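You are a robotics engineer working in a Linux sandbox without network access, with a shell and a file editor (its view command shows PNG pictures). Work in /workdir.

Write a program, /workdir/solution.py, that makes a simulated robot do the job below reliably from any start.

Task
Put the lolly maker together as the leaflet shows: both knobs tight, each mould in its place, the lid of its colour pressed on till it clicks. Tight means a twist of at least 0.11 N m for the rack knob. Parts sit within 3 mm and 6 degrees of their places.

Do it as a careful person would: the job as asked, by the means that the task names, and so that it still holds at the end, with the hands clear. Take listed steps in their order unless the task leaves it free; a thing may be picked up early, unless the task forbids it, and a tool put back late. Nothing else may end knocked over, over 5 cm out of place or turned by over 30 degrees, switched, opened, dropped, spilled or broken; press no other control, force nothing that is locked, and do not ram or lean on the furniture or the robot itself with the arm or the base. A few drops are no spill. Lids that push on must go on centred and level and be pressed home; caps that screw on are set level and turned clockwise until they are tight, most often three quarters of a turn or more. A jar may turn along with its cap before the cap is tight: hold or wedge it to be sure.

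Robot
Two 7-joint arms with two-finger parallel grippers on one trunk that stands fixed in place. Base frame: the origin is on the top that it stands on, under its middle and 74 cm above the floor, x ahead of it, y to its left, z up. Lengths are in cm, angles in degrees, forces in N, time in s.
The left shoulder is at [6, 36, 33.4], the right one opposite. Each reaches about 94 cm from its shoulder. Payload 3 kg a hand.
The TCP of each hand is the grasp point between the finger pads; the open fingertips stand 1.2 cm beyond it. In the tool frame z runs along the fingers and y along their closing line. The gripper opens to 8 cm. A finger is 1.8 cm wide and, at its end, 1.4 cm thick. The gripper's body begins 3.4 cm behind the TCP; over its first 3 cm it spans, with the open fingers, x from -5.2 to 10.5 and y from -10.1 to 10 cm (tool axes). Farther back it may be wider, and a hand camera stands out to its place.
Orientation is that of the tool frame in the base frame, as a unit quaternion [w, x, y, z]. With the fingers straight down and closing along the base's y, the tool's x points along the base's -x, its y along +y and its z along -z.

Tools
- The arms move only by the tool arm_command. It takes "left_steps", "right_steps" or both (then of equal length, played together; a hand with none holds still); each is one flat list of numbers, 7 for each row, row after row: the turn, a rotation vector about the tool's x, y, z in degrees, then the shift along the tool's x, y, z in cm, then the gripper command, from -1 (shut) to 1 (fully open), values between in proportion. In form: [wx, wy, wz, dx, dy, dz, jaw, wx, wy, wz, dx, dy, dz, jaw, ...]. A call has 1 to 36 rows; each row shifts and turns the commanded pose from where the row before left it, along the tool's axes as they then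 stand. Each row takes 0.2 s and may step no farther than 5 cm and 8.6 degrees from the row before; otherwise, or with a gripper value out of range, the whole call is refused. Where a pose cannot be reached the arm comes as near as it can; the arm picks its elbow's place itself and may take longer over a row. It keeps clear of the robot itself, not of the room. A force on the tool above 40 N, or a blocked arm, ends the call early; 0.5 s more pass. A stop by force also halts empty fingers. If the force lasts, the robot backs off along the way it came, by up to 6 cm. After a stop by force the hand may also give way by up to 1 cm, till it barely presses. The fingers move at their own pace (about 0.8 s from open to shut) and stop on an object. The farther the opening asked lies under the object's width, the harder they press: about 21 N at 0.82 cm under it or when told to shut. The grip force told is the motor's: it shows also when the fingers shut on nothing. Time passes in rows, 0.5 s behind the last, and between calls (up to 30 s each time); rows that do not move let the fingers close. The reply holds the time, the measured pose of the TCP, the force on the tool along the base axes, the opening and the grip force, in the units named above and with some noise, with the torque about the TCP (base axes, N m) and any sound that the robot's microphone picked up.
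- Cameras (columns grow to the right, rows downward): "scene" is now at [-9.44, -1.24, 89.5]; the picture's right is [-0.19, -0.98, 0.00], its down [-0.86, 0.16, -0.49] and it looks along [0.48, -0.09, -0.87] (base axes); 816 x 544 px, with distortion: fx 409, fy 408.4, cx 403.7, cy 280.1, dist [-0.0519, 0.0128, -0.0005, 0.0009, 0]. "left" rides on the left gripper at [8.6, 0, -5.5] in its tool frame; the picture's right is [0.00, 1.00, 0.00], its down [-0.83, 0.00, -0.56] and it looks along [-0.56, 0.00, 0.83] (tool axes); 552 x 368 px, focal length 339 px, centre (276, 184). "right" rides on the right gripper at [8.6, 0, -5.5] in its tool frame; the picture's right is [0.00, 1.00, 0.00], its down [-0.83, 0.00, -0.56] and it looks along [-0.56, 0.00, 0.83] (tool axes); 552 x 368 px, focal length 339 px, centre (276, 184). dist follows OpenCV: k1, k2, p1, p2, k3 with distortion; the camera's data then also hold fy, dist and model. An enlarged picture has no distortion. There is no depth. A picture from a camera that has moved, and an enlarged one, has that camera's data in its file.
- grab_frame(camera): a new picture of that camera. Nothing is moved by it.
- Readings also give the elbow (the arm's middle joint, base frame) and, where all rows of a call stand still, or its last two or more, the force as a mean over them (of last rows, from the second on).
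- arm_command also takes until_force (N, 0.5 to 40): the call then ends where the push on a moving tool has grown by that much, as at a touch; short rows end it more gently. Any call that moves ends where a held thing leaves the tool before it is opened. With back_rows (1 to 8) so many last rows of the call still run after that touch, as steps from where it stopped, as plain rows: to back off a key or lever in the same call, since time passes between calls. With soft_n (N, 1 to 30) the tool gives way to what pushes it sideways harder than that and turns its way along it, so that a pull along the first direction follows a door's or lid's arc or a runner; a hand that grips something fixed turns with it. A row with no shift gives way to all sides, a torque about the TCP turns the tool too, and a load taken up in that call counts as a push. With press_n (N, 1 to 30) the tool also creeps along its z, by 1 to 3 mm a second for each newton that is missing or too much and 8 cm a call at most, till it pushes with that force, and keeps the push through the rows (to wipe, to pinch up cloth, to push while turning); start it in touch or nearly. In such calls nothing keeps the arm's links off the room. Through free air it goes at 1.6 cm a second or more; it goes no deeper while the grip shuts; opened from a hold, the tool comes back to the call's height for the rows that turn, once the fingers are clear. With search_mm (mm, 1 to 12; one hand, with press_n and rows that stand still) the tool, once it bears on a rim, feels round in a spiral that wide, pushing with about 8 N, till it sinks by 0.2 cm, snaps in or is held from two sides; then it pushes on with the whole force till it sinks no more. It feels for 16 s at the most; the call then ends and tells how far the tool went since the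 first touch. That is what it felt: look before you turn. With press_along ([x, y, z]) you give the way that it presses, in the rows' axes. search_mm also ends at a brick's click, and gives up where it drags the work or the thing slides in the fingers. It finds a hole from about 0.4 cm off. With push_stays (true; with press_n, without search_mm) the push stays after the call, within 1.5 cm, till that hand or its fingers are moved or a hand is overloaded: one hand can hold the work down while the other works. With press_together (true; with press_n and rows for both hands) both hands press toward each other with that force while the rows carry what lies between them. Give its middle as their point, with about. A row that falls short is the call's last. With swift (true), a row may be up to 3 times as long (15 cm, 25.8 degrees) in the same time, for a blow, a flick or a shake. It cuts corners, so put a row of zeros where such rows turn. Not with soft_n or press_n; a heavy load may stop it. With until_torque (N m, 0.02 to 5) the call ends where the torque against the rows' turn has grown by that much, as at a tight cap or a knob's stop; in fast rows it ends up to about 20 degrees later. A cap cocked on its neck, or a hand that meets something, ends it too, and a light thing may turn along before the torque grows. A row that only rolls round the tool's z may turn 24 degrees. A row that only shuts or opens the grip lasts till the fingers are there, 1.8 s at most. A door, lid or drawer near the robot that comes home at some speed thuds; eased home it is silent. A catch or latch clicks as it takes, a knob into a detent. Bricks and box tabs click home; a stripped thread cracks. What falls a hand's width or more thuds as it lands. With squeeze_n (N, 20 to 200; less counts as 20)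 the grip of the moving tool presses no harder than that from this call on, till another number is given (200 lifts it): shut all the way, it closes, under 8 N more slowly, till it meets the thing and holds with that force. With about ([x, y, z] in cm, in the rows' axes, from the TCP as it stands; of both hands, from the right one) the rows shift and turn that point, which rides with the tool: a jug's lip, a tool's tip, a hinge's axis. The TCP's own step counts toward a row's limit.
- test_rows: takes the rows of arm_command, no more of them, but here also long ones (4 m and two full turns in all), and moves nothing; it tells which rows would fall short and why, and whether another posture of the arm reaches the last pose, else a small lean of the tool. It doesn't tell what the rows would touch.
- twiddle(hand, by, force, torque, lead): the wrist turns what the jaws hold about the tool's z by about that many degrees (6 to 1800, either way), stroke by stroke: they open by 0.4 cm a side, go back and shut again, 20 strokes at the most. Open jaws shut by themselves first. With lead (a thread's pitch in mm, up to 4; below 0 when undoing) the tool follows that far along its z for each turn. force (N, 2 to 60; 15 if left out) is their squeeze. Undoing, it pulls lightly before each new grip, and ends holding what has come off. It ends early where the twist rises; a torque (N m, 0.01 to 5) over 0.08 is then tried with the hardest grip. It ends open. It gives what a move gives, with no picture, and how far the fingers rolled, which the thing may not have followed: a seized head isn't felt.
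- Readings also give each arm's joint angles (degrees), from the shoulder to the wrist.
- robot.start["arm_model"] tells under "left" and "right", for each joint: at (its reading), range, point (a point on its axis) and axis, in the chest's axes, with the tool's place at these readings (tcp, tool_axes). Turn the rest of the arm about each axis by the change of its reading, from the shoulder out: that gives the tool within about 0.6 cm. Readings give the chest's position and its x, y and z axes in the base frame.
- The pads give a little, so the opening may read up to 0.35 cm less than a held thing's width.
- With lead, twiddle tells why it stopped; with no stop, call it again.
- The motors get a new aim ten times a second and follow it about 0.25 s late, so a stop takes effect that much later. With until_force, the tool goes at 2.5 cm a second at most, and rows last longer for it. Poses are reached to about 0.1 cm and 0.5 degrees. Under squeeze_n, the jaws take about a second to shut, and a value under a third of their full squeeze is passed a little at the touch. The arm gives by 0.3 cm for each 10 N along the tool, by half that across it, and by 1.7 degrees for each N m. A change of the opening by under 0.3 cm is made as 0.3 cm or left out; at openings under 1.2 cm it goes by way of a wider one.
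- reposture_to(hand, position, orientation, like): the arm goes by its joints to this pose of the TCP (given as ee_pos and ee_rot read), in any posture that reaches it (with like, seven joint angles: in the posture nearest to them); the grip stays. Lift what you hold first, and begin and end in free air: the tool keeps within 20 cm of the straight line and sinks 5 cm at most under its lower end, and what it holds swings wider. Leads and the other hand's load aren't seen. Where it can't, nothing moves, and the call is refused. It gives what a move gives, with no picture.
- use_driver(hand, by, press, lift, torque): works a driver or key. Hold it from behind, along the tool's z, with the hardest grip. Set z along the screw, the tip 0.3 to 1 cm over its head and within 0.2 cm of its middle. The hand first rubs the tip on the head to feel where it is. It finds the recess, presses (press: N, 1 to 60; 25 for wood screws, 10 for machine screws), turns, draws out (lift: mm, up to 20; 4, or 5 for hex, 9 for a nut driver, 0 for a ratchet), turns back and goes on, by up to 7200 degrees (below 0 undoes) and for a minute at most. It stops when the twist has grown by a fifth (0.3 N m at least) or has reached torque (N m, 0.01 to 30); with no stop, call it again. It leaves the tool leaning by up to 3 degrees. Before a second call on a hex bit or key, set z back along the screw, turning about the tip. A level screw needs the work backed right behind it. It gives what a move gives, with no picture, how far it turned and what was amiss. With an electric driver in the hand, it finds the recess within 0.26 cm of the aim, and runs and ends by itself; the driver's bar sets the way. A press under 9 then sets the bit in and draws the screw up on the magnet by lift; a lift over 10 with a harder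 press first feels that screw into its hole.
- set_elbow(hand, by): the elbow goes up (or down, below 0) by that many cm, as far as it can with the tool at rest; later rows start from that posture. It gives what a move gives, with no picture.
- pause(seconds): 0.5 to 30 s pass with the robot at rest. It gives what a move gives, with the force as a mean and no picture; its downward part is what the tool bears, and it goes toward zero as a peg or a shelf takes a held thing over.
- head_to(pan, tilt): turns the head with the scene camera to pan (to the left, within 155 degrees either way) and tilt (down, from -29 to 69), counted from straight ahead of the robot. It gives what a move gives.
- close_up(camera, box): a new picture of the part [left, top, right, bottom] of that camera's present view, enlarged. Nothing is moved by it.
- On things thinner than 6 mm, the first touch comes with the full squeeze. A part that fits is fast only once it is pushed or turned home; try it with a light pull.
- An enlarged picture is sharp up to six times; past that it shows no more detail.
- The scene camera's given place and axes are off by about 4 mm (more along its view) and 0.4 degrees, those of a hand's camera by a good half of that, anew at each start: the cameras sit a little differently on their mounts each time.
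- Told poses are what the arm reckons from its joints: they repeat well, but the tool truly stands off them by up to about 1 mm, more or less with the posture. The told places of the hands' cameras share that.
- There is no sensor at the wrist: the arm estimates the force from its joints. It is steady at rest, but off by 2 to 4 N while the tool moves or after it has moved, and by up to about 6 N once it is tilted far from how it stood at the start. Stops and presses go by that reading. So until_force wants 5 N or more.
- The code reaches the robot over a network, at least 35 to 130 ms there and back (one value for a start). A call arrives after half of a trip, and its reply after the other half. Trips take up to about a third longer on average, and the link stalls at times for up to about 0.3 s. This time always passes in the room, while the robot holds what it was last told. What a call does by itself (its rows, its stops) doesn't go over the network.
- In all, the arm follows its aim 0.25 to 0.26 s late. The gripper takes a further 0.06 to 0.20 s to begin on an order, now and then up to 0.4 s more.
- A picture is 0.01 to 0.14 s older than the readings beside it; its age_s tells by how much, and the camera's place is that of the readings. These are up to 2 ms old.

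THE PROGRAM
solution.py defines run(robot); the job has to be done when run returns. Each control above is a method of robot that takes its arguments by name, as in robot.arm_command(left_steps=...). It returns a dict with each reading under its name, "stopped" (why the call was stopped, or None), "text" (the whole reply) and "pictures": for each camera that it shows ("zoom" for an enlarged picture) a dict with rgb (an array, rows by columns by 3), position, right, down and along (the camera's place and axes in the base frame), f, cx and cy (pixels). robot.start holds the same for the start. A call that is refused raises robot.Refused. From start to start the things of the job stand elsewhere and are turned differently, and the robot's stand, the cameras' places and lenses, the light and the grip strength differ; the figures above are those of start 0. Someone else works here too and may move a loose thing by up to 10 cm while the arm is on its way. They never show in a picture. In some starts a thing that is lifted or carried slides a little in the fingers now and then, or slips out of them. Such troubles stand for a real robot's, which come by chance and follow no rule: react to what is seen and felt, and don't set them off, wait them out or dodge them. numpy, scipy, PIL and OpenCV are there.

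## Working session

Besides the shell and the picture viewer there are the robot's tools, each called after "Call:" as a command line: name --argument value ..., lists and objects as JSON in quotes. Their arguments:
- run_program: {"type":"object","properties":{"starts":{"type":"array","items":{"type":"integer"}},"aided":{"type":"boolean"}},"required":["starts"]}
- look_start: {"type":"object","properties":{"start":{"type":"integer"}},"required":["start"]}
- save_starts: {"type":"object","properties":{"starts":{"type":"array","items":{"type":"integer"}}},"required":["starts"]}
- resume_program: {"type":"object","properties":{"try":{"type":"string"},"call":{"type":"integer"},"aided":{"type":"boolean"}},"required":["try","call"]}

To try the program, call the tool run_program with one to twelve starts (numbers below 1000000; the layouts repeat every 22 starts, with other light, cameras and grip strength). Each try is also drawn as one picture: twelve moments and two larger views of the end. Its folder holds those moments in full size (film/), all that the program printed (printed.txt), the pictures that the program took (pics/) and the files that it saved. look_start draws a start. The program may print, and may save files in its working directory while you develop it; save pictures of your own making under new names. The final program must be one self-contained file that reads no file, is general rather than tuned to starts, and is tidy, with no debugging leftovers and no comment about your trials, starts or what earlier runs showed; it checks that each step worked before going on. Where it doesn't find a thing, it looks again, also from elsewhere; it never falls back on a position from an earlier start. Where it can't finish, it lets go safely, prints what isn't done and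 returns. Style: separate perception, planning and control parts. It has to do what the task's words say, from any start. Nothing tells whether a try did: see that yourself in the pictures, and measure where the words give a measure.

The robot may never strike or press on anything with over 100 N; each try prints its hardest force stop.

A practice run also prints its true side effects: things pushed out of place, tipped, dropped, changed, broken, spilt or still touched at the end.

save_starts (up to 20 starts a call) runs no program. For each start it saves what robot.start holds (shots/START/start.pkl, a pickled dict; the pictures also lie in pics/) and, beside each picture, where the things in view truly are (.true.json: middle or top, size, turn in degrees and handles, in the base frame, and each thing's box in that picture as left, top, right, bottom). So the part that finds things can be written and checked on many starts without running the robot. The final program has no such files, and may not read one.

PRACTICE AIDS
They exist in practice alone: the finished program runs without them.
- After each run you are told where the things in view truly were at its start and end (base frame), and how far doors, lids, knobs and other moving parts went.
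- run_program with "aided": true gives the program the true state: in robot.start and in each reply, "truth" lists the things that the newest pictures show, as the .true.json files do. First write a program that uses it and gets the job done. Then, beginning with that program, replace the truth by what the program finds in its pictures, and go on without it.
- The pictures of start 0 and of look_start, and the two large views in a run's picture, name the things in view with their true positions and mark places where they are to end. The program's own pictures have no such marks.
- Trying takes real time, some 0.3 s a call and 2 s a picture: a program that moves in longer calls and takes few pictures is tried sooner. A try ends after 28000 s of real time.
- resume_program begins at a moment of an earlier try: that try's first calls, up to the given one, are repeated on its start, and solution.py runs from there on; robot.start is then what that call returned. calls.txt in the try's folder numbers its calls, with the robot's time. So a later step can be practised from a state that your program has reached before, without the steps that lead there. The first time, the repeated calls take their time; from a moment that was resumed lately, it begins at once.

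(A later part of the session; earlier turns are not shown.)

```bash
cd /workdir && cat src/20_kin.py src/25_grips.py
```

```text
# ======================================================================
# Planning: kinematics, clearance and paths
# ======================================================================

class Chain:
    """Kinematics and outline of one arm, on batches of joint angles."""

    EASY = vec(0, 0, 0, 115, 0, 65, -20)

    def __init__(self, model, chest):
        self.at = vec(*model["at"])
        self.low, self.high = np.array(model["range"], float).T
        self.axes = unit(np.array(model["axis"], float))
        self.points = np.array(model["point"], float) + chest
        self.tool = Pose(vec(*model["tcp"]) + chest, Rotation.from_matrix(np.transpose(model["tool_axes"])).as_matrix())
        self.cross = np.array([np.cross(np.eye(3), a) for a in self.axes])
        self.shoulder = self.points[0]
        self.link, self.centres, self.radii = map(np.array, zip(*self._outline()))

    def _outline(self):
        """Balls that cover the arm, as (link, centre, radius)."""
        p, a = self.points, self.axes
        forearm = a[4] * np.sign(a[4] @ (p[4] - p[3]))
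        below_elbow = p[4] - forearm * ((p[4] - p[3]) @ forearm)
        runs = [(0, p[0] * (1, 1, 0) + 5 * Z, p[0] - 12 * Z, 4, 7.5),
                (1, p[1] - 6 * a[1], p[1] + 6 * a[1], 3, 7.0),
                (2, p[1] + 0.3 * (p[2] - p[1]), p[2] + 0.2 * (p[1] - p[2]), 4, 6.8),
                (3, p[3] - 5.5 * a[3], p[3] + 5.5 * a[3], 3, 6.5),
                (4, below_elbow + 3 * forearm, below_elbow + 17 * forearm, 4, 6.5),
                (5, p[4] - 15 * forearm + 4 * a[5], p[4] + 7 * a[5], 4, 5.5),
                (5, p[4] - 15 * forearm, p[4], 3, 5.3),
                (6, self.tool((0, 0, -23)), self.tool((0, 0, -15)), 3, 5.0),
                (7, self.tool((0, -7, -9.5)), self.tool((0, 7, -9.5)), 4, 4.0),
                (7, self.tool((0, -8.3, -5.3)), self.tool((0, 8.3, -5.3)), 6, 2.9),
                (7, self.tool((-3.8, 0, -6.3)), self.tool((8.9, 0, -6.8)), 2, 2.5),
                (7, self.tool((0, -4.8, -0.7)), self.tool((0, 4.8, -0.7)), 5, 2.1)]
        return [(link, centre, radius) for link, start, end, count, radius in runs
                for centre in np.linspace(start, end, count)]

    def _motions(self, q):
        """How each link has moved from the model's posture: rotations and shifts."""
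        angle = np.radians(np.atleast_2d(q) - self.at)[:, :, None, None]
        own = np.eye(3) + np.sin(angle) * self.cross + (1 - np.cos(angle)) * (self.cross @ self.cross)
        rots, shifts = [np.broadcast_to(np.eye(3), own[:, 0].shape)], [np.zeros((len(own), 3))]
        for i in range(7):
            rots.append(rots[i] @ own[:, i])
            shifts.append(shifts[i] + (rots[i] - rots[i + 1]) @ self.points[i])
        return np.stack(rots, 1), np.stack(shifts, 1)

    def tools(self, q):
        rots, shifts = self._motions(q)
        return rots[:, 7] @ self.tool.p + shifts[:, 7], rots[:, 7] @ self.tool.R

    def pose(self, q):
        p, rot = self.tools(q)
        return Pose(p[0], rot[0])

    def balls(self, q):
        rots, shifts = self._motions(q)
        return np.einsum("nbij,bj->nbi", rots[:, self.link], self.centres) + shifts[:, self.link]

    def margin(self, q):
        """Degrees to the nearest joint limit, or to the stretched elbow."""
        return np.minimum(np.minimum(q - self.low, self.high - q).min(-1), q[..., 3] - 30)

    def solve(self, p, rot, q, rounds=40, relax=0.25):
        """Inverse kinematics from the seeds q; spare freedom goes into staying off the limits."""
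        q = np.array(q, float)
        low, high = self.low + 1.5, self.high - 1.5
        low[3] = 31.0
        for k in range(rounds + 1):
            rots, shifts = self._motions(q)
            tcp = rots[:, 7] @ self.tool.p + shifts[:, 7]
            twist = Rotation.from_matrix(rot @ np.swapaxes(rots[:, 7] @ self.tool.R, 1, 2)).as_rotvec()
            error = np.hstack([(p - tcp) / 30, twist])
            if k == rounds:
                return q, (norm(error[:, :3]) < 0.002) & (norm(twist) < 0.005)
            axes = np.einsum("njab,jb->nja", rots[:, :7], self.axes)
            points = np.einsum("njab,jb->nja", rots[:, :7], self.points) + shifts[:, :7]
            jac = np.concatenate([np.cross(axes, tcp[:, None] - points) / 30, axes], 2)
            room = np.minimum(q - low, high - q)
            give = np.clip(room / 6, 0.15, 1)[:, :, None]
            push = (np.exp((low - q) / 12) - np.exp((q - high) / 12)) + np.radians(self.EASY - q) * 0.08
            push *= relax * (k < rounds - 6)
            wanted = error - np.einsum("nja,nj->na", jac, push)
            normal = np.swapaxes(jac, 1, 2) @ (give * jac) + 4e-4 * np.eye(6)
            step = (give * jac @ np.linalg.solve(normal, wanted[..., None]))[..., 0] + push
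            step /= np.maximum(1, np.abs(step).max(1, keepdims=True) / 0.45)
            q = np.clip(q + np.degrees(step), low, high)

    def shifted(self, q, by):
        """The postures that carry on from q when the tool is shifted, and whether they do."""
        p, rot = self.tools(q)
        after, solved = self.solve(p + by, rot, np.atleast_2d(q), rounds=16, relax=0.03)
        return after, solved & (np.abs(after - q).max(1) < 60)

    def seeds(self, p, rot, now):
        """Starting postures for the inverse kinematics, several for each tool pose."""
        wrist = p - 20.7 * rot[:, :, 2] - self.shoulder
        bearing = np.degrees(np.arctan2(wrist[:, 1], wrist[:, 0])) * self.axes[0][2]
        seeds = [np.tile(now, (len(p), 1))]
        for roll, swung in ((-160, 0), (-45, 0), (70, 0), (-45, 70), (-45, -70)):
            seed = np.tile(vec(0, abs(swung) / 2, swung, 115 + abs(swung) / 2, -swung / 2, 65, roll), (len(p), 1))
            seed[:, 0] = bearing - swung
            seeds.append(seed)
        return np.stack(seeds, 1)


MAST = [Cone(axis_pose((0, 0, 0), Z), 0, 6.0, 8, 6.0), Cone(axis_pose((0, 0, 0), unit(vec(-0.15, 0, 1))), 0, 5.0, 95, 5.0)]


class Space:
    """What one arm has to keep clear of while the other one stands still."""

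    def __init__(self, chain, solids, ceiling, other_chain, other_q, load=None):
        self.chain, self.solids, self.ceiling = chain, list(solids) + MAST, ceiling
        self.other, self.other_arm = other_chain.balls(other_q)[0], other_chain.link < 7
        self.other_radii = other_chain.radii + 3.0 * (other_chain.link < 5)
        self.load = np.zeros((0, 4)) if load is None else balls_round(load)

    def rooms(self, q, travelling=True):
        """For each posture, the least room (cm) round the arm and its height over the ceiling.

        When the arm is not travelling, the gripper and its load are left to a finer check.
        """
        chain, link = self.chain, self.chain.link
        balls, radii, arm, hand = chain.balls(q), chain.radii, (link >= 2) & (link < 7), link == 7
        shunned = self.other_arm | travelling
        robot = np.min([self._apart(balls[:, link >= 5], radii[link >= 5], balls[:, link <= 2], radii[link <= 2]) + 1.5,
                        self._apart(balls[:, arm], radii[arm], self.other[None], self.other_radii),
                        self._apart(balls[:, hand], radii[hand], self.other[None, shunned], self.other_radii[shunned])], 0)
        balls, radii = balls[:, arm | (hand & travelling)], radii[arm | (hand & travelling)]
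        if travelling:
            p, rot = chain.tools(q)
            balls = np.concatenate([balls, p[:, None] + self.load[:, :3] @ np.swapaxes(rot, 1, 2)], 1)
            radii = np.concatenate([radii, self.load[:, 3]])
        room, height = (distance_to(self.solids, balls, 14) - radii).min(1), (balls[..., 2] - radii).min(1)
        return np.array([np.min([room, robot, height], 0), height - self.ceiling * travelling])

    @staticmethod
    def _apart(a, a_radii, b, b_radii):
        square = (a * a).sum(-1)[:, :, None] + (b * b).sum(-1)[:, None] - 2 * a @ np.swapaxes(b, 1, 2)
        return (np.sqrt(np.maximum(square, 0)) - a_radii[:, None] - b_radii).min((1, 2))

    def postures(self, poses, now, travelling=True):
        """Postures for the tool poses: for each, the index of its pose, its joint angles and its cost."""
        chain = self.chain
        p, rot = np.array([pose.p for pose in poses]), np.array([pose.R for pose in poses])
        seeds = chain.seeds(p, rot, now)
        index = np.repeat(np.arange(len(poses)), seeds.shape[1])
        q, solved = chain.solve(p[index], rot[index], seeds.reshape(-1, 7))
        _, distinct = np.unique(np.column_stack([index, np.rint(q / 25)])[solved], axis=0, return_index=True)
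        index, q = index[solved][distinct], q[solved][distinct]
        cost = self.cost(q, now, travelling) if len(q) else np.zeros(0)
        usable = np.isfinite(cost)
        return index[usable], q[usable], cost[usable]

    def cost(self, q, now, travelling=True):
        room, margin = self.rooms(q, travelling).min(0), self.chain.margin(q)
        cost = (12 / (margin + 1) + 3 / np.maximum(room, 0.1) + np.abs(q - now) @ vec(1, 1, 1, 1, 1, 1, 0.6) / 400
                + np.maximum(np.abs(q[:, [2, 4]]) - 60, 0).sum(1) / 100
                + np.maximum(q[:, 0] + q[:, 2] * np.cos(np.radians(q[:, 1])) - 30, 0) / 35)
        return np.where((room > 1.0) & (margin > 2.5), cost, np.inf)

    def path(self, start, goal, wanted=2.5):
        """Waypoints from one posture to another, or None."""
        ends = self.rooms(np.array([start, goal])).T - 0.2

        def is_free(a, b):
            steps = np.linspace(a, b, int(np.abs(b - a).max() / 2.5) + 2)
            eased = [end[:, None] + np.abs(steps - q).max(1) / 12 for end, q in zip(ends, (start, goal))]
            return (self.rooms(steps) >= np.minimum(wanted, np.minimum(*eased))).all()

        if len(self.load):
            route = self._straight(start, goal, is_free)
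            if route:
                return route[1:]
        route = [start, goal] if is_free(start, goal) else self._straight(start, goal, is_free)
        route = route or self._explore(start, goal, is_free)
        if route is None:
            return None
        short = [route[0]]
        while len(route) > 1:
            route = route[max(k for k in range(1, len(route)) if k == 1 or is_free(route[0], route[k])):]
            short.append(route[0])
        return short[1:]

    def _straight(self, start, goal, is_free):
        """Tries to take the tool along the straight line, then along ever higher arches."""
        ends = self.chain.tools(np.array([start, goal]))[0]
        count = int(norm(ends[1] - ends[0]) / 20 + np.abs(goal - start)[:6].max() / 70) + 1
        for rise in (0, 2, 5, 9, 14, 22):
            postures, places = np.linspace(start, goal, count + 1), np.linspace(*ends, count + 1)
            vias, _ = self.chain.shifted(postures, places + rise * Z - self.chain.tools(postures)[0])
            for route in ([start, *vias[1:-1], goal], [start, *vias, goal]):
                if all(is_free(a, b) for a, b in itertools.pairwise(route)):
                    return route
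        return None

    def _explore(self, start, goal, is_free):
        """Grows a tree of free moves from both ends until they meet."""
        random = np.random.default_rng(0)
        low = np.maximum(np.minimum(start, goal) - 45, self.chain.low + 4)
        high = np.minimum(np.maximum(start, goal) + 45, self.chain.high - 4)
        trees = [[[start]], [[goal]]]
        for k in range(800):
            grown, waiting = trees[k % 2], trees[1 - k % 2]
            aim = random.uniform(low, high)
            branch = min(grown, key=lambda b: norm(b[-1] - aim))
            new = branch[-1] + unit(aim - branch[-1]) * min(45, norm(aim - branch[-1]))
            if is_free(branch[-1], new):
                grown.append(branch + [new])
                facing = min(waiting, key=lambda b: norm(b[-1] - new))
                if is_free(new, facing[-1]):
                    return (grown[-1] + facing[::-1])[::1 if k % 2 == 0 else -1]
        return None


def balls_round(thing):
    """Balls (x, y, z, radius) that cover a held thing."""
    if thing.kind == "rack":
        balls = [(x, y, 0.4, 1.4) for x in np.linspace(-7.5, 7.5, 7) for y in np.linspace(-4.5, 4.5, 5)]
        balls += [(*stud, 0.4, 1.5) for stud in STUDS]
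    else:
        balls = [(0, 0, z, radius) for z, radius in {"mould": ((1, 1.7), (3.3, 1.8), (5.6, 2.0)), "knob": ((0.75, 1.5),),
                                                     "lid": ((-4.2, 0.8), (-2.5, 0.8), (0.2, 2.1), (2.6, 1.1))}[thing.kind]]
    balls = np.array(balls, float)
    return np.column_stack([thing.pose(balls[:, :3]), balls[:, 3]])


def viewing(target, heading, elevation, distance):
    """The tool pose at which the hand's camera looks down on the target from that distance."""
    rot = pointing_down(heading, elevation - 90 + CAMERA_PITCH)
    return Pose(target - direction(heading, 90 + elevation) * distance - rot @ CAMERA_AT, rot)


def viewpoints(target, distance, earlier, solids):
    """Tool poses for a look at the target, and a cost for each: clear lines unlike the earlier ones are cheap."""
    ways = [(heading, elevation) for heading in range(0, 360, 30) for elevation in (48, 60, 72, 86)]
    poses = [viewing(target, heading, elevation, distance) for heading, elevation in ways]
    costs = []
    for pose, (_, elevation) in zip(poses, ways):
        eye = pose(CAMERA_AT)
        apart = min([angle_between(eye - target, view.pose.p - target) for view in earlier], default=90)
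        costs.append(abs(elevation - 64) / 15 + max(50 - apart, 0) / 8
                     + 8 * hidden_by(solids, target + circle(0.8, 0.5, 4), eye).mean())
    return poses, np.array(costs)


# ======================================================================
# Planning: grips and ways to them
# ======================================================================

# What a grip is good for: putting the thing in its place, passing it to the other hand, or only moving it.
PLACE, PASS, MOVE = "place", "pass", "move"
DETOUR = {PLACE: 2.0, PASS: 6.0, MOVE: 14.0}


@dataclass(eq=False)
class Grip:
    """A way to hold a thing."""
    use: str
    tool: Pose      # in the thing's frame
    width: float
    gap: float      # the opening on the way there
    cost: float
    lean: float = 0.0


def grips_across(use, site, width, leans, spares, backs=(0.0,), cost=0.0):
    """Grips that close across a thing's axis, at the height site(lean), from all round."""
    return [Grip(use, Pose((0, 0, site(lean)), pointing_down(roll, lean)) @ Pose((0, 0, -back)), width, width + spare,
                 cost + abs(lean) / 14 * (use == PLACE) + (spares[0] - spare) + 2.5 * back, lean)
            for lean in sorted({*leans, *(-lean for lean in leans)})
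            for roll in range(0, 360, 15) for spare in spares for back in backs]


def tips_at(height):
    """The site at which the lowest corner of a leaning finger comes down to the height."""
    return lambda lean: height + FINGERTIP * np.cos(np.radians(lean)) + 0.9 * abs(np.sin(np.radians(lean)))


def grips_along(radius, z, width, gap, skews):
    """Grips that close along a thing's axis, for a thing that lies in a narrow place."""
    return [Grip(MOVE, Pose(direction(roll) * radius + z * Z, turn(Z, roll) @ turn(Y, -90) @ turn(Z, side) @ turn(X, skew)),
                 width, gap, 1.0 + abs(skew) / 20)
            for roll in range(0, 360, 15) for side in (-90, 90) for skew in skews]


SIDEWAYS = (85, 100, 115, 130, 145, 160, 180)
GRIPS = {
    "rack": [Grip(PLACE, Pose((x, y, 0.9), pointing_down(yaw, lean)), 2.68, 4.2, abs(lean) / 7 + (yaw * y < 0), lean)
             for x in (-2.8, 2.8) for y in (-2.9, 2.9) for yaw in (-90, 90) for lean in (0, -10, 10, -20, 20)],
    "knob": [*grips_across(PLACE, tips_at(0.25), 2.62, (0, 8, 16, 26, 36, 48), (2.2, 1.2), (0.0, 0.3)),
             *grips_across(PASS, lambda lean: 0.9, 2.62, SIDEWAYS[:5], (2.2, 1.2), (0.3, 0.7, 1.0))],
    "mould": [*grips_across(PLACE, tips_at(4.25), 3.35, (0, 10, 20, 32), (2.0, 1.1)),
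              *grips_across(PLACE, lambda lean: 5.6, 3.35, (45, 58), (2.0, 1.1), (0.0, 0.3), 4.0),
              *grips_across(PASS, lambda lean: 1.7, 2.8, SIDEWAYS, (2.2, 1.2), (0.1, 0.45)),
              *grips_across(MOVE, lambda lean: 4.0, 3.1, (45, 58, 72, 85), (2.2, 1.2), (0.0, 0.4)),
              *grips_along(1.45, MOULD_HEIGHT / 2, MOULD_HEIGHT, 8.0, (0,))],
    "lid": [*grips_across(PLACE, tips_at(0.95), 1.45, (0, 10, 20, 32), (2.2, 1.2)),
            *grips_across(PASS, lambda lean: -3.2, 0.5, SIDEWAYS, (2.4, 1.4)),
            *grips_across(PASS, lambda lean: -4.2, 0.5, SIDEWAYS, (2.4, 1.4), (0.0, 0.5), 1.0),
            *grips_across(PASS, lambda lean: -2.3, 0.5, SIDEWAYS[:4], (2.4, 1.4), (0.0, 0.6), 1.0),
            *grips_across(PASS, lambda lean: -0.15, 4.2, SIDEWAYS[:3], (1.6, 1.0), cost=4.0),
            *grips_across(MOVE, lambda lean: 2.4, 1.45, (45, 60, 75, 90, 105), (2.0, 1.0), (0.0, 0.5)),
            *grips_along(2.2, -0.1, 1.0, 3.0, (0, -12, 12, -24, 24))],
}
FINGER_POINTS = np.vstack([box.surface(0.7) for box in finger_boxes(1e-3)])
BODY_POINTS = np.vstack([box.surface(1.3) for box in HAND_BODY])
HAND_POINTS = np.vstack([FINGER_POINTS, BODY_POINTS[BODY_POINTS[:, 2] > -9]])
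HAND_SIDES = np.outer(np.sign(HAND_POINTS[:, 1]) * (np.arange(len(HAND_POINTS)) < len(FINGER_POINTS)), Y)


def squeeze_cost(tools, gaps, way, solids, floors):
    """What it costs that the open hand passes near things on its way to each pose; infinite if it would touch."""
    points = np.array([tool(HAND_POINTS + gap / 2 * HAND_SIDES) for tool, gap in zip(tools, gaps)])
    room = np.where(np.minimum(distance_to(floors, points, 0.5), points[..., 2]).min(1) > 0.08, 1.0, 0.0)
    for back in (0, 0.7, 1.5, 2.5, 4, 6):
        alive = np.flatnonzero(room > 0.15)
        if len(alive):
            room[alive] = np.minimum(room[alive], distance_to(solids, points[alive] + back * way, 1.0).min(1))
    return np.where(room > 0.15, 1.2 / np.maximum(room, 0.1) - 1.2, np.inf)


@dataclass
class Reach:
    """How one hand gets to a pose: it travels to the posture q and goes straight on from there."""
    hand: str
    index: int
    tool: Pose
    gap: float
    way: np.ndarray
    q: np.ndarray
    cost: float
    grip: Grip = None


def cheapest(choices):
    return min((choice for choice in choices if choice), key=lambda choice: choice.cost, default=None)


class Planner:
    """Chooses grips, and poses for putting things down and for passing them from hand to hand."""

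    def __init__(self, motion):
        self.motion, self.world, self.arms = motion, motion.world, motion.arms

    def reach(self, hand, tools, gaps, costs, things, way=Z, load=None, other_q=None, extra=None):
        """The cheapest way for a hand to any of the tool poses, or None.

        The hand comes against the direction way, with the load if there is one. The other arm is
        parked, or stands at other_q; extra(index) gives any further cost of a pose.
        """
        floors = [thing for thing in things if thing.kind == "tray" or (thing.kind == "rack" and thing.fast)]
        solids, floors = solids_of(thing for thing in things if thing not in floors), solids_of(floors)
        if other_q is not None:
            other = other_hand(hand)
            solids += hand_boxes(self.arms.chains[other].pose(other_q), self.arms.gap(other))
        space = self.motion.space(hand, Motion.PARKED if other_q is None else other_q, load)
        costs = np.array(costs, float)
        for batch in np.array_split(np.arange(len(tools)), len(tools) // 200 + 1) if len(tools) else ():
            costs[batch] += squeeze_cost([tools[k] for k in batch], np.take(gaps, batch), way, solids, floors)
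        order, best = [k for k in np.argsort(costs, kind="stable") if np.isfinite(costs[k])], None
        while order and not (best and best.cost < costs[order[0]] + 2.5):
            batch, order = order[:40], order[40:]
            index, q, effort = space.postures([tools[k] for k in batch], self.arms.joints(hand), travelling=False)
            if not len(q):
                continue
            index, (hover, cramp) = np.take(batch, index), self._hover(space, q, way)
            for cost, k, q in sorted(zip(costs[index] + effort + cramp, index, hover), key=lambda entry: entry[0]):
                if cost >= (best.cost if best else np.inf):
                    break
                best = cheapest([best, Reach(hand, k, tools[k], gaps[k], way, q, cost + (extra(k) if extra else 0.0))])
        return best

    @staticmethod
    def _hover(space, q, way):
        """Backs each posture away until the arm has room to travel, or as far as it can; and what that costs."""
        hover, cost = q.copy(), np.full(len(q), np.inf)
        lack, follows = np.full(len(q), 5.0), np.ones(len(q), bool)
        for _ in range(7):
            q, solved = space.chain.shifted(q, np.minimum(lack, 5)[:, None] * way)
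            (room, height), margin = space.rooms(q), space.chain.margin(q)
            follows &= solved
            lack = np.maximum(2.5 - np.minimum(room, height), 0)
            now = np.where(follows & (room > 1.2) & (margin > 2.5), lack + 8 / (margin + 1), np.inf)
            hover[now < cost], cost = q[now < cost], np.minimum(now, cost)
            if (lack * follows).max() < 0.3:
                break
        return hover, cost

    def pick(self, thing, seat=None, shunned=(), ignored=None):
        """The way to the best grip on a loose thing that is to go to the seat, or just elsewhere; or None."""
        frame = thing.pose if thing.kind == "rack" else axis_pose(thing.pose.p, thing.pose.axis)
        grips = [grip for grip in GRIPS[thing.kind] if (frame.R @ grip.tool.axis)[2] < -0.62]
        tools = [frame @ grip.tool for grip in grips]
        costs = [grip.cost + DETOUR[grip.use] + (grip.use != PLACE) * angle_between(tool.axis, -Z) / 15
                 + 4 * abs(tool.R[2, 1]) + 3 * sum(norm(tool.R - old.R).max() < 0.4 for old in shunned)
                 for grip, tool in zip(grips, tools)]
        things = [other for other in self.world.others(thing) if other is not ignored] + [thing] * (thing.kind != "rack")
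        placings = {}

        def placing_cost(hand, grip):
            if grip.use != PLACE or not grip.lean or seat is None:
                return 0.0
            key = hand, grip if thing.kind == "rack" else grip.lean
            if key not in placings:
                placings[key] = self.place(hand, thing.at(grip.tool.inverse()), seat, grip.width, without=thing)
            return min(placings[key].cost - DETOUR[PLACE] if placings[key] else np.inf, DETOUR[MOVE])

        def along(way):
            skin = thing.pose(SKIN[thing.kind])
            room = distance_to(solids_of(self.world.others(thing)), skin + np.arange(9)[:, None, None] * way, 0.3).min(1)
            cost = 8 * (room.min() < room[0] - 0.3) + 2 * (way[2] < 1) * max(9 - self.world.table.room(thing.centre + 12 * way), 3)
            return cheapest(self.reach(hand, tools, [grip.gap for grip in grips], np.add(costs, cost), things, way,
                                       extra=lambda k, hand=hand: placing_cost(hand, grips[k])) for hand in HANDS)

        best = along(Z) or cheapest(along(direction(heading, 35)) for heading in range(0, 360, 60))
        return best and replace(best, grip=grips[best.index])

    def place(self, hand, held, seat, width, without=None):
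        """The way to bring a held thing to its seat on the stand, turned as suits the hand; or None."""
        rolls = (0, 180) if held.kind == "rack" else range(0, 360, 10)
        spares = (1.5,) if held.kind == "rack" else (1.4, 0.8)
        choices = [(self.world.stand.pose @ seat @ flat_pose(0, 0, 0, roll) @ held.pose.inverse(), width + spare,
                    spares[0] - spare) for roll in rolls for spare in spares]
        return self.reach(hand, *zip(*choices), self.world.others(without), load=held)

    def set_down(self, hand, held, width):
        """The way to put a held thing on a free part of the table, upright if the grip allows it; or None."""
        world = self.world
        spots = world.table.grid(4, 9)
        spots = spots[distance_to(solids_of(world.others()), spots + 0.4 * Z, 20) > norm(SKIN[held.kind]).max() + 1.5]
        spots = spots[np.argsort(norm(spots - world.stand.pose.p))][:36:3]
        upright = swing(held.pose.axis, -Z)
        choices = []
        for (k, spot), yaw, stands in itertools.product(enumerate(spots), range(0, 360, 45), (True, False)):
            rot = pointing_down(yaw) @ upright if stands else pointing_down(yaw)
            lowest = min((held.pose(SKIN[held.kind]) @ rot[2]).min(), (FINGER_POINTS @ rot[2]).min() - 0.2)
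            if rot[2, 2] < -0.5:
                choices.append((Pose(spot - lowest * Z, rot), width + 1.5, 0.2 * k + 4 * (stands == (held.kind == "lid"))))
        return self.reach(hand, *zip(*choices), world.others(), load=held) if choices else None

    def take_over(self, giver, giver_q):
        """The way for the other hand to take what the giver holds, or None."""
        held = self.world.held[giver]
        thing = held.at(self.arms.chains[giver].pose(giver_q) @ held.pose)
        grips = [grip for grip in GRIPS[thing.kind] if grip.use == PLACE and not grip.lean]
        best = self.reach(other_hand(giver), [thing.pose @ grip.tool for grip in grips], [grip.gap for grip in grips],
                          [grip.cost for grip in grips], self.world.others() + [thing], thing.pose.axis, other_q=giver_q)
        return best and replace(best, grip=grips[best.index])

    def meeting(self, giver):
        """The posture in which the giver offers its thing to the other hand, or None."""
        world, chains, held = self.world, self.arms.chains, self.world.held[giver]
        across = unit(chains[other_hand(giver)].shoulder - chains[giver].shoulder)
        middle = (chains["left"].shoulder + chains["right"].shoulder) / 2 * (1, 1, 0)
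        tools, costs = [], []
        for ahead, aside, height, yaw, pitch in itertools.product((38, 46), (-5, 5), (7, 11, 16), range(0, 360, 30),
                                                                  (0, -20, 20, -40, 40, -60, 60, -80, 80)):
            rot = pointing_down(yaw, pitch)
            axis, place = rot @ held.pose.axis, middle + vec(ahead, aside, world.ceiling + height)
            if axis[2] > -0.1 and axis @ across > 0.6 * norm(axis[:2]):
                tools.append(Pose(place - rot @ held.centre, rot))
                costs.append(height / 5 + (abs(pitch) / 60) ** 2 + (angle_between(axis, Z) / 60) ** 2 - axis @ across
                             + max(12 - world.table.room(place), 0) / 4)
        if not tools:
            return None
        order, offers = np.argsort(costs)[:160], []
        for cost, q in self.motion.choices(giver, [tools[k] for k in order], np.take(costs, order))[:30]:
            found = len(offers) < 5 and self.take_over(giver, q)
            if found:
                offers.append((cost + found.cost, q))
        return min(offers, key=lambda offer: offer[0])[1] if offers else None

    def at_stand(self, hand, at, yaws, gap, other_q=None):
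        """The way for an empty hand, fingers down, to a point of the stand."""
        tools = [self.world.stand.pose @ Pose(at, pointing_down(yaw)) for yaw in yaws]
        return self.reach(hand, tools, [gap] * len(tools), [0.0] * len(tools), self.world.others(), other_q=other_q)
```

```bash
cd /workdir && cat src/30_control.py src/32_motion.py src/35_eyes.py
```

```text
# ======================================================================
# Control
# ======================================================================

def other_hand(hand):
    return HANDS[1 - HANDS.index(hand)]


class Arms:
    """Moves the two arms and keeps their latest readings."""

    def __init__(self, robot):
        self.robot, self.reply = robot, robot.start
        chest = vec(*robot.start["chest position"])
        self.chains = {hand: Chain(robot.start["arm_model"][hand], chest) for hand in HANDS}
        self.clicks = 0
        self.jaw = {hand: min(self.gap(hand) / 4 - 1, 1.0) for hand in HANDS}

    def pose(self, hand):
        w, x, y, z = self.reply[f"{hand}_ee_rot"]
        return Pose(self.reply[f"{hand}_ee_pos"], Rotation.from_quat((x, y, z, w)).as_matrix())

    def joints(self, hand):
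        return vec(*self.reply[f"{hand}_joint angles"])

    def gap(self, hand):
        return self.reply[f"{hand}_finger_gap"]

    def force(self, hand):
        return vec(*self.reply[f"{hand}_contact_force"])

    def call(self, name, **arguments):
        """Runs one control and returns why it stopped early, if it did."""
        try:
            reply = getattr(self.robot, name)(**arguments)
        except self.robot.Refused as refusal:
            raise Trouble(f"{name} was refused: {refusal}") from None
        self.reply = reply
        self.clicks += any(sound in str(reply.get("heard")) for sound in ("snap", "click"))
        _T[0] = reply["t"]; _extra = {k: v for k, v in reply.items() if k not in self.robot.start and not any(w in k for w in ("joints allow", "truth", "mean", "stopped"))}  #DEV
        if reply["stopped"] or _extra: log("   ", name, "STOP" if reply["stopped"] else "", (reply["stopped"] or "").split(";")[0], _extra or "")  #DEV
        return reply["stopped"]

    def rows_to(self, hand, goal, step, start=None, turn_step=6.0):
        """Rows along the straight line from the start, or the present pose, to the goal."""
        start = start or self.pose(hand)
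        whole_turn, whole_shift = rotvec(start.R.T @ goal.R), goal.p - start.p
        count = int(max(1, np.ceil(norm(whole_shift) / step), np.ceil(norm(whole_turn) / turn_step)))
        return [[*(whole_turn / count), *(whole_shift / count @ start.R @ turn(whole_turn, k / count)), self.jaw[hand]]
                for k in range(count)]

    def still_rows(self, hand, count):
        return [[0, 0, 0, 0, 0, 0, self.jaw[hand]]] * count

    def rest(self, hand):
        return self.play(hand, self.still_rows(hand, 1))

    def play(self, hand, rows, **options):
        for first in range(0, len(rows), 36):
            steps = [float(value) for row in rows[first:first + 36] for value in row]
            stopped = self.call("arm_command", **{f"{hand}_steps": steps}, **options)
            if stopped:
                return stopped
        return None

    def move(self, hand, goal, step=2.0, **options):
        return self.play(hand, self.rows_to(hand, goal, step), **options)

    def trace(self, hand, poses, step=2.0):
        legs = itertools.pairwise([self.pose(hand), *poses])
        return self.play(hand, [row for start, goal in legs for row in self.rows_to(hand, goal, step, start)])

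    def settle(self, hand, goal, within=0.04, degrees=0.2):
        """Trims the pose with small moves until it is the goal."""
        for _ in range(4):
            pose = self.pose(hand)
            if norm(goal.p - pose.p) < within and norm(rotvec(pose.R.T @ goal.R)) < degrees:
                break
            self.play(hand, self.rows_to(hand, goal, 1.0) + self.still_rows(hand, 1))

    def falls_short(self, hand, goal):
        """Why the robot could not move straight to the goal, or None."""
        steps = [float(value) for row in self.rows_to(hand, goal, 2.0)[:36] for value in row]
        return self.robot.test_rows(**{f"{hand}_steps": steps}).get(f"{hand} hand would fall short")

    def set_gap(self, hand, gap):
        self.jaw[hand] = float(np.clip(gap / 4 - 1, -1, 1))
        self.rest(hand)

    def take_posture(self, hand, q):
        """Goes by the joints, in pieces short enough to keep to the straight way between two postures."""
        chain, start = self.chains[hand], self.joints(hand)
        pieces = int(np.max(np.abs(q - start) / (35, 30, 45, 35, 60, 45, 120))) + 1
        for before, via in itertools.pairwise(np.linspace(start, q, pieces + 1)):
            pose = chain.pose(via)
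            x, y, z, w = Rotation.from_matrix(pose.R).as_quat().tolist()
            try:
                stopped = self.call("reposture_to", hand=hand, position=pose.p.tolist(), orientation=[w, x, y, z],
                                    like=via.tolist())
            except Trouble:
                log("    reposture refused", self.joints(hand), via, str(__import__("sys").exc_info()[1])[-110:])  #DEV
                stopped = self.trace(hand, [chain.pose(step) for step in np.linspace(before, via, 4)[1:]])
            if np.abs(self.joints(hand) - via).max() > 15: log("    posture differs", via, self.joints(hand))  #DEV
            if stopped:
                return stopped
        return None


class Motion:
    """Takes the arms round the things on the table."""

    PARKED = vec(-30, -15, 0, 105, 0, 88, -20)

    def __init__(self, arms, world):
        self.arms, self.world = arms, world

    def space(self, hand, other_q=None, load=None):
        """The room for one arm, with the other one where it is or at other_q."""
        other, chains, world = other_hand(hand), self.arms.chains, self.world
        other_q = self.arms.joints(other) if other_q is None else other_q
        things = world.others()
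        if other in world.held:
            things.append(world.held[other].at(chains[other].pose(other_q) @ world.held[other].pose))
        return Space(chains[hand], solids_of(things), world.ceiling, chains[other], other_q, load or world.held.get(hand))

    def check_grip(self, hand):
        if hand in self.world.held and self.arms.gap(hand) < EMPTY:
            raise Trouble(f"the {self.world.held.pop(hand)} slipped out of the {hand} hand")

    def go(self, hand, q):
        """Moves one arm to a posture."""
        arms = self.arms
        goal = arms.chains[hand].pose(q)
        for _ in range(3):
            path = self.space(hand).path(arms.joints(hand), q)
            if path is None:
                raise Trouble(f"the {hand} arm finds no way")
            stopped = next(filter(None, (arms.take_posture(hand, via) for via in path)), None)
            self.check_grip(hand)
            if stopped and "force" in stopped:
                raise Trouble(f"the {hand} arm met something on its way")
            pose = arms.pose(hand)
            if norm(pose.p - goal.p) < 0.7 and norm(rotvec(pose.R.T @ goal.R)) < 3:
                return
        raise Trouble(f"the {hand} arm does not arrive")

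    def park(self, hand):
        if np.abs(self.arms.joints(hand) - self.PARKED).max() > 8:
            self.go(hand, self.PARKED)

    def choices(self, hand, poses, costs):
        """The cost and posture of each way to any of the tool poses, the cheapest first, with the other arm parked."""
        index, q, effort = self.space(hand, self.PARKED).postures(poses, self.arms.joints(hand))
        return sorted(zip(np.take(costs, index) + effort, q), key=lambda choice: choice[0])


class Eyes:
    """Takes the pictures."""

    def __init__(self, arms):
        self.arms = arms
        self.cameras = {name: Camera(name, 0.6 if name == "scene" else 0.25) for name in ("scene", *HANDS)}

    def look(self, name, at=None, width=None):
        """A view from a camera; with at and width, enlarged to show that many cm round that point."""
        robot = self.arms.robot
        if at is None:
            picture = robot.grab_frame(camera=name)["pictures"][name]
        else:
            picture = robot.close_up(camera=name, box=self._box(name, at, width))["pictures"]["zoom"]
        view = View(picture, self.cameras[name])
        mask = self._robot_outline(name)
        view.mask_robot(*mask)
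        _keep(view, picture, name, ([(b.pose.p, b.pose.R, b.half) for b in mask[0]], *mask[1:]))  #DEV
        return view

    def _box(self, name, at, width):
        lens = self.arms.robot.start["pictures"][name]
        eye = self.arms.pose(name) @ CAMERA_IN_TOOL if name in HANDS else told_pose(lens)
        size, point = vec(*lens["rgb"].shape[1::-1]), eye.local(at)
        scale = lens["f"] / max(point[2], 1.0)
        half = size / 2 * np.clip(scale * width / size[0], 1 / 6, 1)
        middle = np.clip(vec(lens["cx"], lens["cy"]) + scale * point[:2], half, size - half)
        return [*map(float, middle - half), *map(float, middle + half)]

    def _robot_outline(self, name):
        """The boxes and balls that cover what a camera may see of the robot."""
        arms, boxes = self.arms, []
        centres, radii = [MAST[1].pose((0, 0, z)) for z in range(0, 80, 4)], [4.5] * 20
        for hand, chain in arms.chains.items():
            shown = chain.link < (4 if hand == name else 7)
            boxes += hand_boxes(arms.pose(hand), arms.gap(hand), body=hand != name)
            centres += list(chain.balls(arms.joints(hand))[0, shown])
            radii += list(chain.radii[shown] + 1.2 * (hand != name))
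        return boxes, centres, radii
```

```bash
cd /workdir && cat src/40_scout.py
```

```text
# ======================================================================
# The job: looking round
# ======================================================================

# How a held thing may lie off its grip: cm along, degrees about (across it, the closing line, its axis).
PLAY = {"rack": (0.3, 0.04, 0.5, 0.7, 6, 0.7), "knob": (0.1, 0.02, 0.3, 0.3, 6, 0.3),
        "mould": (0.3, 0.04, 0.5, 0.7, 5, 0.7), "lid": (0.3, 0.04, 0.5, 0.7, 5, 40)}


class Scout:
    """Moves the cameras about and keeps the world up to date."""

    def __init__(self, eyes, motion):
        self.eyes, self.motion, self.arms, self.world = eyes, motion, motion.arms, motion.world
        self.plan = None

    def look_from(self, hand, poses, costs, at=None, width=None):
        """A view from the easiest of the tool poses, as a list that is empty if none can be reached."""
        self.motion.park(other_hand(hand))
        for _, q in self.motion.choices(hand, poses, costs)[:8:3]:
            try:
                self.motion.go(hand, q)
            except Trouble as trouble:
                print(f"Looking from elsewhere: {trouble}.")
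                continue
            self.arms.rest(hand)
            return [self.eyes.look(hand, at, width)]
        return []

    def handiest(self, point, distance):
        def cost(hand):
            choices = self.motion.choices(hand, *viewpoints(point, distance, [], solids_of(self.world.standing)))
            return (choices[0][0] if choices else 99) + 200 * (hand in self.world.held)
        return min(HANDS, key=cost)

    def look_round(self, point, distance, count, earlier=(), hand=None):
        """Views of a point from different sides."""
        hand, views = hand or self.handiest(point, distance), []
        for _ in range(count):
            views += self.look_from(hand, *viewpoints(point, distance, [*earlier, *views], solids_of(self.world.standing)))
        return views

    def look_over(self, spots, distance, count, earlier=()):
        spots = [spot + 2.5 * Z for spot in spots]
        order = sorted(((self.handiest(spot, distance), spot) for spot in spots), key=lambda entry: (entry[0], entry[1][1]))
        return [view for hand, spot in order
                for view in self.look_round(spot, distance, count, views_of(spot, earlier), hand)]

    def overview(self):
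        for hand in HANDS:
            self.motion.park(hand)
        return self.eyes.look("scene")

    def get_bearings(self):
        """Finds the table, the leaflet and the stand, calibrates the cameras and reads the leaflet."""
        world = self.world
        _TAG[0] = "wide"  #DEV
        views = [self.overview()]
        world.table = Table(views[0])
        guess = find_large("leaflet", views, world.table)
        if guess:
            views += self.look_round((guess.thing.pose @ LEAFLET_FACE)((0, LEAFLET_SIZE[1] / 2, 0)), 50, 2)
        for spacing in (None, 30):
            if spacing:
                views += self.look_over(world.table.grid(spacing, 8), 52, 1)
            leaflet = find_large("leaflet", views, world.table)
            stand = leaflet and find_large("stand", views, world.table, [leaflet.thing])
            if stand and stand.good and leaflet.support > 0.35:
                break
        if not stand:
            raise Trouble("the leaflet or the stand is not to be found")
        log("leaflet", leaflet.thing.pose.p, leaflet.thing.pose.yaw, leaflet.support, "stand", stand.thing.pose.p, stand.thing.pose.yaw, stand.support)  #DEV
        world.leaflet, world.stand, world.ceiling = leaflet.thing, stand.thing, CLUTTER_TOP
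        _TAG[0] = "cal"  #DEV
        views = self.calibrate("left") + self.calibrate("right")
        self.calibrate_scene()
        _TAG[0] = "leaflet"  #DEV
        self.find_front(views)
        self.read_leaflet()

    def calibrate(self, hand):
        """Learns how a hand's camera sits on its mount, from views of the stand on several sides."""
        world, camera = self.world, self.eyes.cameras[hand]
        for _ in range(3):
            middle, yaw = world.stand.pose.p, world.stand.pose.yaw
            views = []
            for heading, elevation, distance, aside in ((45, 56, 28, 9), (45, 56, 28, -9), (110, 50, 28, 0),
                                                        (200, 80, 36, 0), (290, 54, 27, 0)):
                poses = [viewing(middle + aside * direction(yaw + 135), yaw + heading + more, elevation, distance + farther)
                         for more in (0, -20, 20) for farther in (0, 4, 8)]
                views += self.look_from(hand, poses, np.arange(len(poses)) * 0.7, middle, 36)
            found = fit(world.stand, views, (3, 3, 0.05, 0.05, 0.05, 40), (1.2, 0.8, 0.5, 0.3, 0.2, 0.12, 0.1), learn=camera)
            log("calibrated", hand, len(views), found.thing.pose.p, found.thing.pose.yaw, found.support, camera.mount.p, rotvec(camera.mount.R))  #DEV
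            if found.support > 0.8 and len(views) > 3:
                self.put_stand(found.thing.pose)
                camera.slack = 0.07
                return views
            camera.mount = Pose()
            self.find_stand([self.overview()])
        return views

    def calibrate_scene(self):
        self.overview()
        view, stand = self.eyes.look("scene", self.world.stand.centre, 40), self.world.stand
        shifted = fit(stand, [view], (3, 3, 0.02, 0.01, 0.01, 2), (2.0, 1.3, 0.8, 0.5, 0.3))
        view.camera.mount = Pose(view.told.local(view.told.p + stand.centre - shifted.thing.centre))
        log("scene", stand.centre - shifted.thing.centre, shifted.support)  #DEV
        if fit(stand, [view], (0.03,) * 6, learn=view.camera).good:
            view.camera.slack = 0.25
        else:
            view.camera.mount = Pose()

    def put_stand(self, pose):
        """Notes where the stand is; its front is taken to face much as before."""
        before = self.world.stand.pose.yaw
        self.world.stand = self.world.stand.at(flat_pose(*pose.p[:2], 0, before + (pose.yaw - before + 90) % 180 - 90))

    def fit_stand(self, views):
        world = self.world
        held = [world.in_hand(hand, self.arms.pose(hand)) for hand in world.held]
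        found = fit(world.stand, views, (0.6, 0.6, 0.02, 0.01, 0.01, 3), around=world.loose + held, attached=world.mounted)
        log("  stand", found.thing.pose.p - world.stand.pose.p, found.thing.pose.yaw - world.stand.pose.yaw, "sup", found.support, found.seen)  #DEV
        return found

    def check_stand(self, view):
        """Corrects the stand's place from a hand's view; if that is blocked, the scene camera tells if it has moved."""
        stand, found = self.world.stand, self.fit_stand([view])
        if found.seen > 0.1:
            moved = found.support < 0.4
            if not moved:
                self.put_stand(found.thing.pose)
        else:
            found = self.fit_stand([self.eyes.look("scene", stand.centre, 40)])
            moved = found.seen > 0.2 and (found.support < 0.3 or norm(found.thing.centre - stand.centre) > 0.6)
        if moved:
            raise Trouble("the stand is not where it was")

    def find_stand(self, views):
        """Finds the stand, wherever it has got to."""
        world, has_rack = self.world, any(thing.kind == "rack" for thing in self.world.mounted)
        found = self.fit_stand(views_of(world.stand.centre, views))
        if found.support < 0.5:
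            found = find_large("rack" if has_rack else "stand", views, world.table, [world.leaflet], (POST_TOP * has_rack,))
        if found:
            self.put_stand(found.thing.pose)

    def find_front(self, views):
        """Turns the stand's frame so that its front, the side with the blue stripe, faces along -y."""
        world = self.world
        side = stripe_side(world.stand, views)
        for hand, heading in itertools.product(HANDS, (90, 270)):
            if side:
                break
            middle, yaw = world.stand.pose.p, world.stand.pose.yaw
            views += self.look_from(hand, [viewing(middle, yaw + heading, 38, d) for d in (28, 34, 40)], (0, 1, 2), middle, 28)
            side = stripe_side(world.stand, views)
        if not side:
            side = -np.sign(world.leaflet.pose.R[:, 1] @ world.stand.pose.R[:, 1])
            print("The stand's stripe does not show; its front is taken to face the way the leaflet does.")
        if side > 0:
            world.stand = world.stand.at(world.stand.pose @ flat_pose(0, 0, 0, 180))

    def read_leaflet(self):
        world = self.world
        left, right, bottom, top = PLAN_PANEL
        for hand, distance in itertools.product(HANDS[::-1], (36, 46)):
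            panel = (world.leaflet.pose @ LEAFLET_FACE)(((left + right) / 2, (bottom + top) / 2, 0))
            ways = [(aside, elevation) for aside in (0, -25, 25) for elevation in (45, 55, 65)]
            poses = [viewing(panel, world.leaflet.pose.yaw + 90 + aside, elevation, distance) for aside, elevation in ways]
            for view in self.look_from(hand, poses, np.arange(len(ways)) * 0.2):
                found = fit(world.leaflet, [view], (1, 1, 0.02, 0.01, 0.01, 2), (1.2, 0.8, 0.5, 0.3))
                self.plan = read_plan(self.eyes.look(hand, panel, 24), found.thing)
                log("plan", self.plan, found.support, found.thing.pose.p, found.thing.pose.yaw)  #DEV
                if self.plan:
                    return
        raise Trouble("the leaflet cannot be read")

    def missing(self):
        """How many of the job's things are not accounted for."""
        wanted = {("rack", None): 1, ("knob", None): len(STUDS)}
        wanted.update({(kind, colour): self.plan.count(colour) for kind in ("mould", "lid") for colour in COLOURS})
        return sum(max(number - self.world.count(*key), 0) for key, number in wanted.items())

    def survey(self, doubtful=(), thorough=False):
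        """Looks at the doubtful places and wherever something new shows; if thorough, all over the table too."""
        world = self.world
        _TAG[0] = "survey"  #DEV
        views = [view for point in doubtful for view in self.look_round(point, 24, 2)]
        wide = self.overview()
        places = coloured_places(wide, world.table, world.others())
        extent = np.vstack([places, world.stand.centre, *(thing.centre for thing in world.loose)])
        scene = self.eyes.look("scene", (extent.min(0) + extent.max(0)) / 2, 1.1 * norm(np.ptp(extent, axis=0)) + 20)
        views = [scene] + views + self.look_over(spots_covering(places, 12), 32, 2, views)
        self.take_stock(views)
        for sweep in (False, True, False)[:3 if thorough else 1]:
            if self.missing():
                if sweep:
                    spots = spots_covering(unseen_places(views, world.table, world.standing), 13)
                else:
                    spots = spots_covering(np.vstack([coloured_places(view, world.table, world.others()) for view in views]), 9)[:4]
                log("missing", self.missing(), "sweep", sweep, np.array(spots))  #DEV
                views += self.look_over(spots, 38 if sweep else 26, 1 if sweep else 2, views)
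                self.take_stock(views)

    def take_stock(self, views):
        """Renews the world from views of the table."""
        world = self.world
        self.find_stand(views)
        self.find_fixtures(views)
        world.mounted = [thing for thing in world.mounted if not is_gone(world.on_stand(thing), views)]
        racks = [thing for thing in world.loose if thing.kind == "rack"]
        remembered, world.loose = [thing for thing in world.loose if thing not in racks], []
        if not world.count("rack"):
            found = find_large("rack", views, world.table, [world.leaflet], (0.0, 1.8, POST_TOP))
            world.loose = [refine(found.thing, views_of(found.thing.centre, views), (), (1, 1, 1, 5, 5, 5)).thing] if found else racks
        world.loose += find_parts(views, world.table, world.others(), remembered)
        for t in world.fixtures + world.loose: log("  stock", t, t.centre, "tilt", t.pose.tilt, "head", heading_of(t.pose.axis) if t.pose.tilt > 10 else t.pose.yaw)  #DEV
        log("mounted", len(world.mounted), "loose", len(world.loose))  #DEV

    def find_fixtures(self, views):
        """Finds the lids' holders on their tray, and the other tray; those that the views show badly stay as they were."""
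        world, fixtures = self.world, []
        for k, kind in enumerate(("holders", "tray")):
            found = find_large(kind, views, world.table, [world.leaflet, *fixtures])
            before = world.fixtures[2 * k:2 * k + 1]
            if found and not (before and (not found.good or norm(found.thing.centre - before[0].centre) < 1.5)):
                before = [found.thing]
            fixtures += [piece for thing in before for piece in (thing, *(other.at(thing.pose) for other in ATTACHED.get(kind, ())))]
        world.fixtures = fixtures

    def confirm(self, thing, hand, strict):
        """Looks at a loose thing from the hand that is about to take it, and returns it as it is now known."""
        world = self.world
        _TAG[0] = "confirm"  #DEV
        view = self.eyes.look(hand, thing.centre, 34 if thing.kind == "rack" else 18)
        around = world.others(thing)
        alone = fit(thing, [view], (0.5, 0.5, 0.5, 5, 5, 5), around=around)
        shift = norm(np.cross(alone.thing.centre - thing.centre, unit(thing.centre - view.pose.p)))
        log("  confirm", thing, thing.centre, "shift", shift, "sup", alone.support, alone.seen, "share", explained(thing, [view], [evidence(view, thing.colour)])[1])  #DEV
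        if is_gone(alone.thing, [view]) or (strict and alone.seen > 0.25 and (shift > 0.6 or alone.support < 0.45)):
            raise Trouble(f"the {thing} is not where it was")
        found = refine(thing, [view, *thing.views[:3]], around, (0.5, 0.5, 0.5, 8, 8, 8))
        log("     joint", found.thing.centre, "tilt", found.thing.pose.tilt, "sup", found.support)  #DEV
        if found.support < 0.3:
            return thing
        world.loose[world.loose.index(thing)] = found.thing
        return found.thing

    def check_held(self, hand, views):
        """Corrects how the thing lies in the hand: between the pads it can slide and swing, but not go sideways."""
        world, tool = self.world, self.arms.pose(hand)
        thing, around = world.in_hand(hand, tool), world.others()
        hinge = tool.R[:, 1]
        across = unit(np.cross(hinge, thing.pose.axis + 0.01 * tool.axis))
        axes = np.column_stack([across, hinge, np.cross(across, hinge)])
        fits = []
        for slide, swung, roll in ((0, 0, 0), (0, 0, 90), (0.6, 0, 45), (0, 18, 0), (0, -18, 0), (0.4, 40, 0), (0.4, -40, 0)):
            start = tool.shifted(-slide * Z) @ Pose(R=turn(Y, swung)) @ world.held[hand].pose
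            start = start @ flat_pose(0, 0, 0, roll * (thing.kind == "lid"))
            fits.append((fit(thing.at(start), views, PLAY[thing.kind], (0.6, 0.4, 0.25, 0.15, 0.1), around, axes=axes), swung))
            if fits[-1][0].support > 0.75 or fits[0][0].seen < 0.08:
                break
        found, _ = max(fits, key=lambda entry: entry[0].support - 0.15 * bool(entry[1]))
        log("  held", tool.local(found.thing.centre) - tool.local(thing.centre), rotvec(tool.R.T @ found.thing.pose.R @ thing.pose.R.T @ tool.R), "sup", found.support, found.seen, len(fits), "gap", self.arms.gap(hand))  #DEV
        if found.support > 0.4:
            world.held[hand] = thing.at(tool.inverse() @ found.thing.pose)

    def check_seated(self, thing, hand):
        """Looks at a thing of the stand from a hand above it, and returns how high over its place it is."""
        world = self.world
        _TAG[0] = "seated"  #DEV
        view = self.eyes.look(hand)
        self.check_stand(view)
        expected = world.on_stand(thing)
        around = world.loose + [world.stand] + [world.on_stand(other) for other in world.mounted if other is not thing]
        freedom = (0.3, 0.3, 1, 3, 3, 3) if thing.kind == "rack" else (0.06, 0.06, 1, 1, 1, 1)
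        found = fit(expected, [view], freedom, around=around)
        log("  seated", thing, found.thing.centre - expected.centre, "tilt", found.thing.pose.tilt, "sup", found.support, found.seen)  #DEV
        if is_gone(found.thing, [view]) or (found.seen > 0.2 and found.support < 0.3) or found.thing.pose.tilt > 3:
            raise Trouble(f"the {thing} does not sit in its place")
        return found.thing.centre[2] - expected.centre[2]
```

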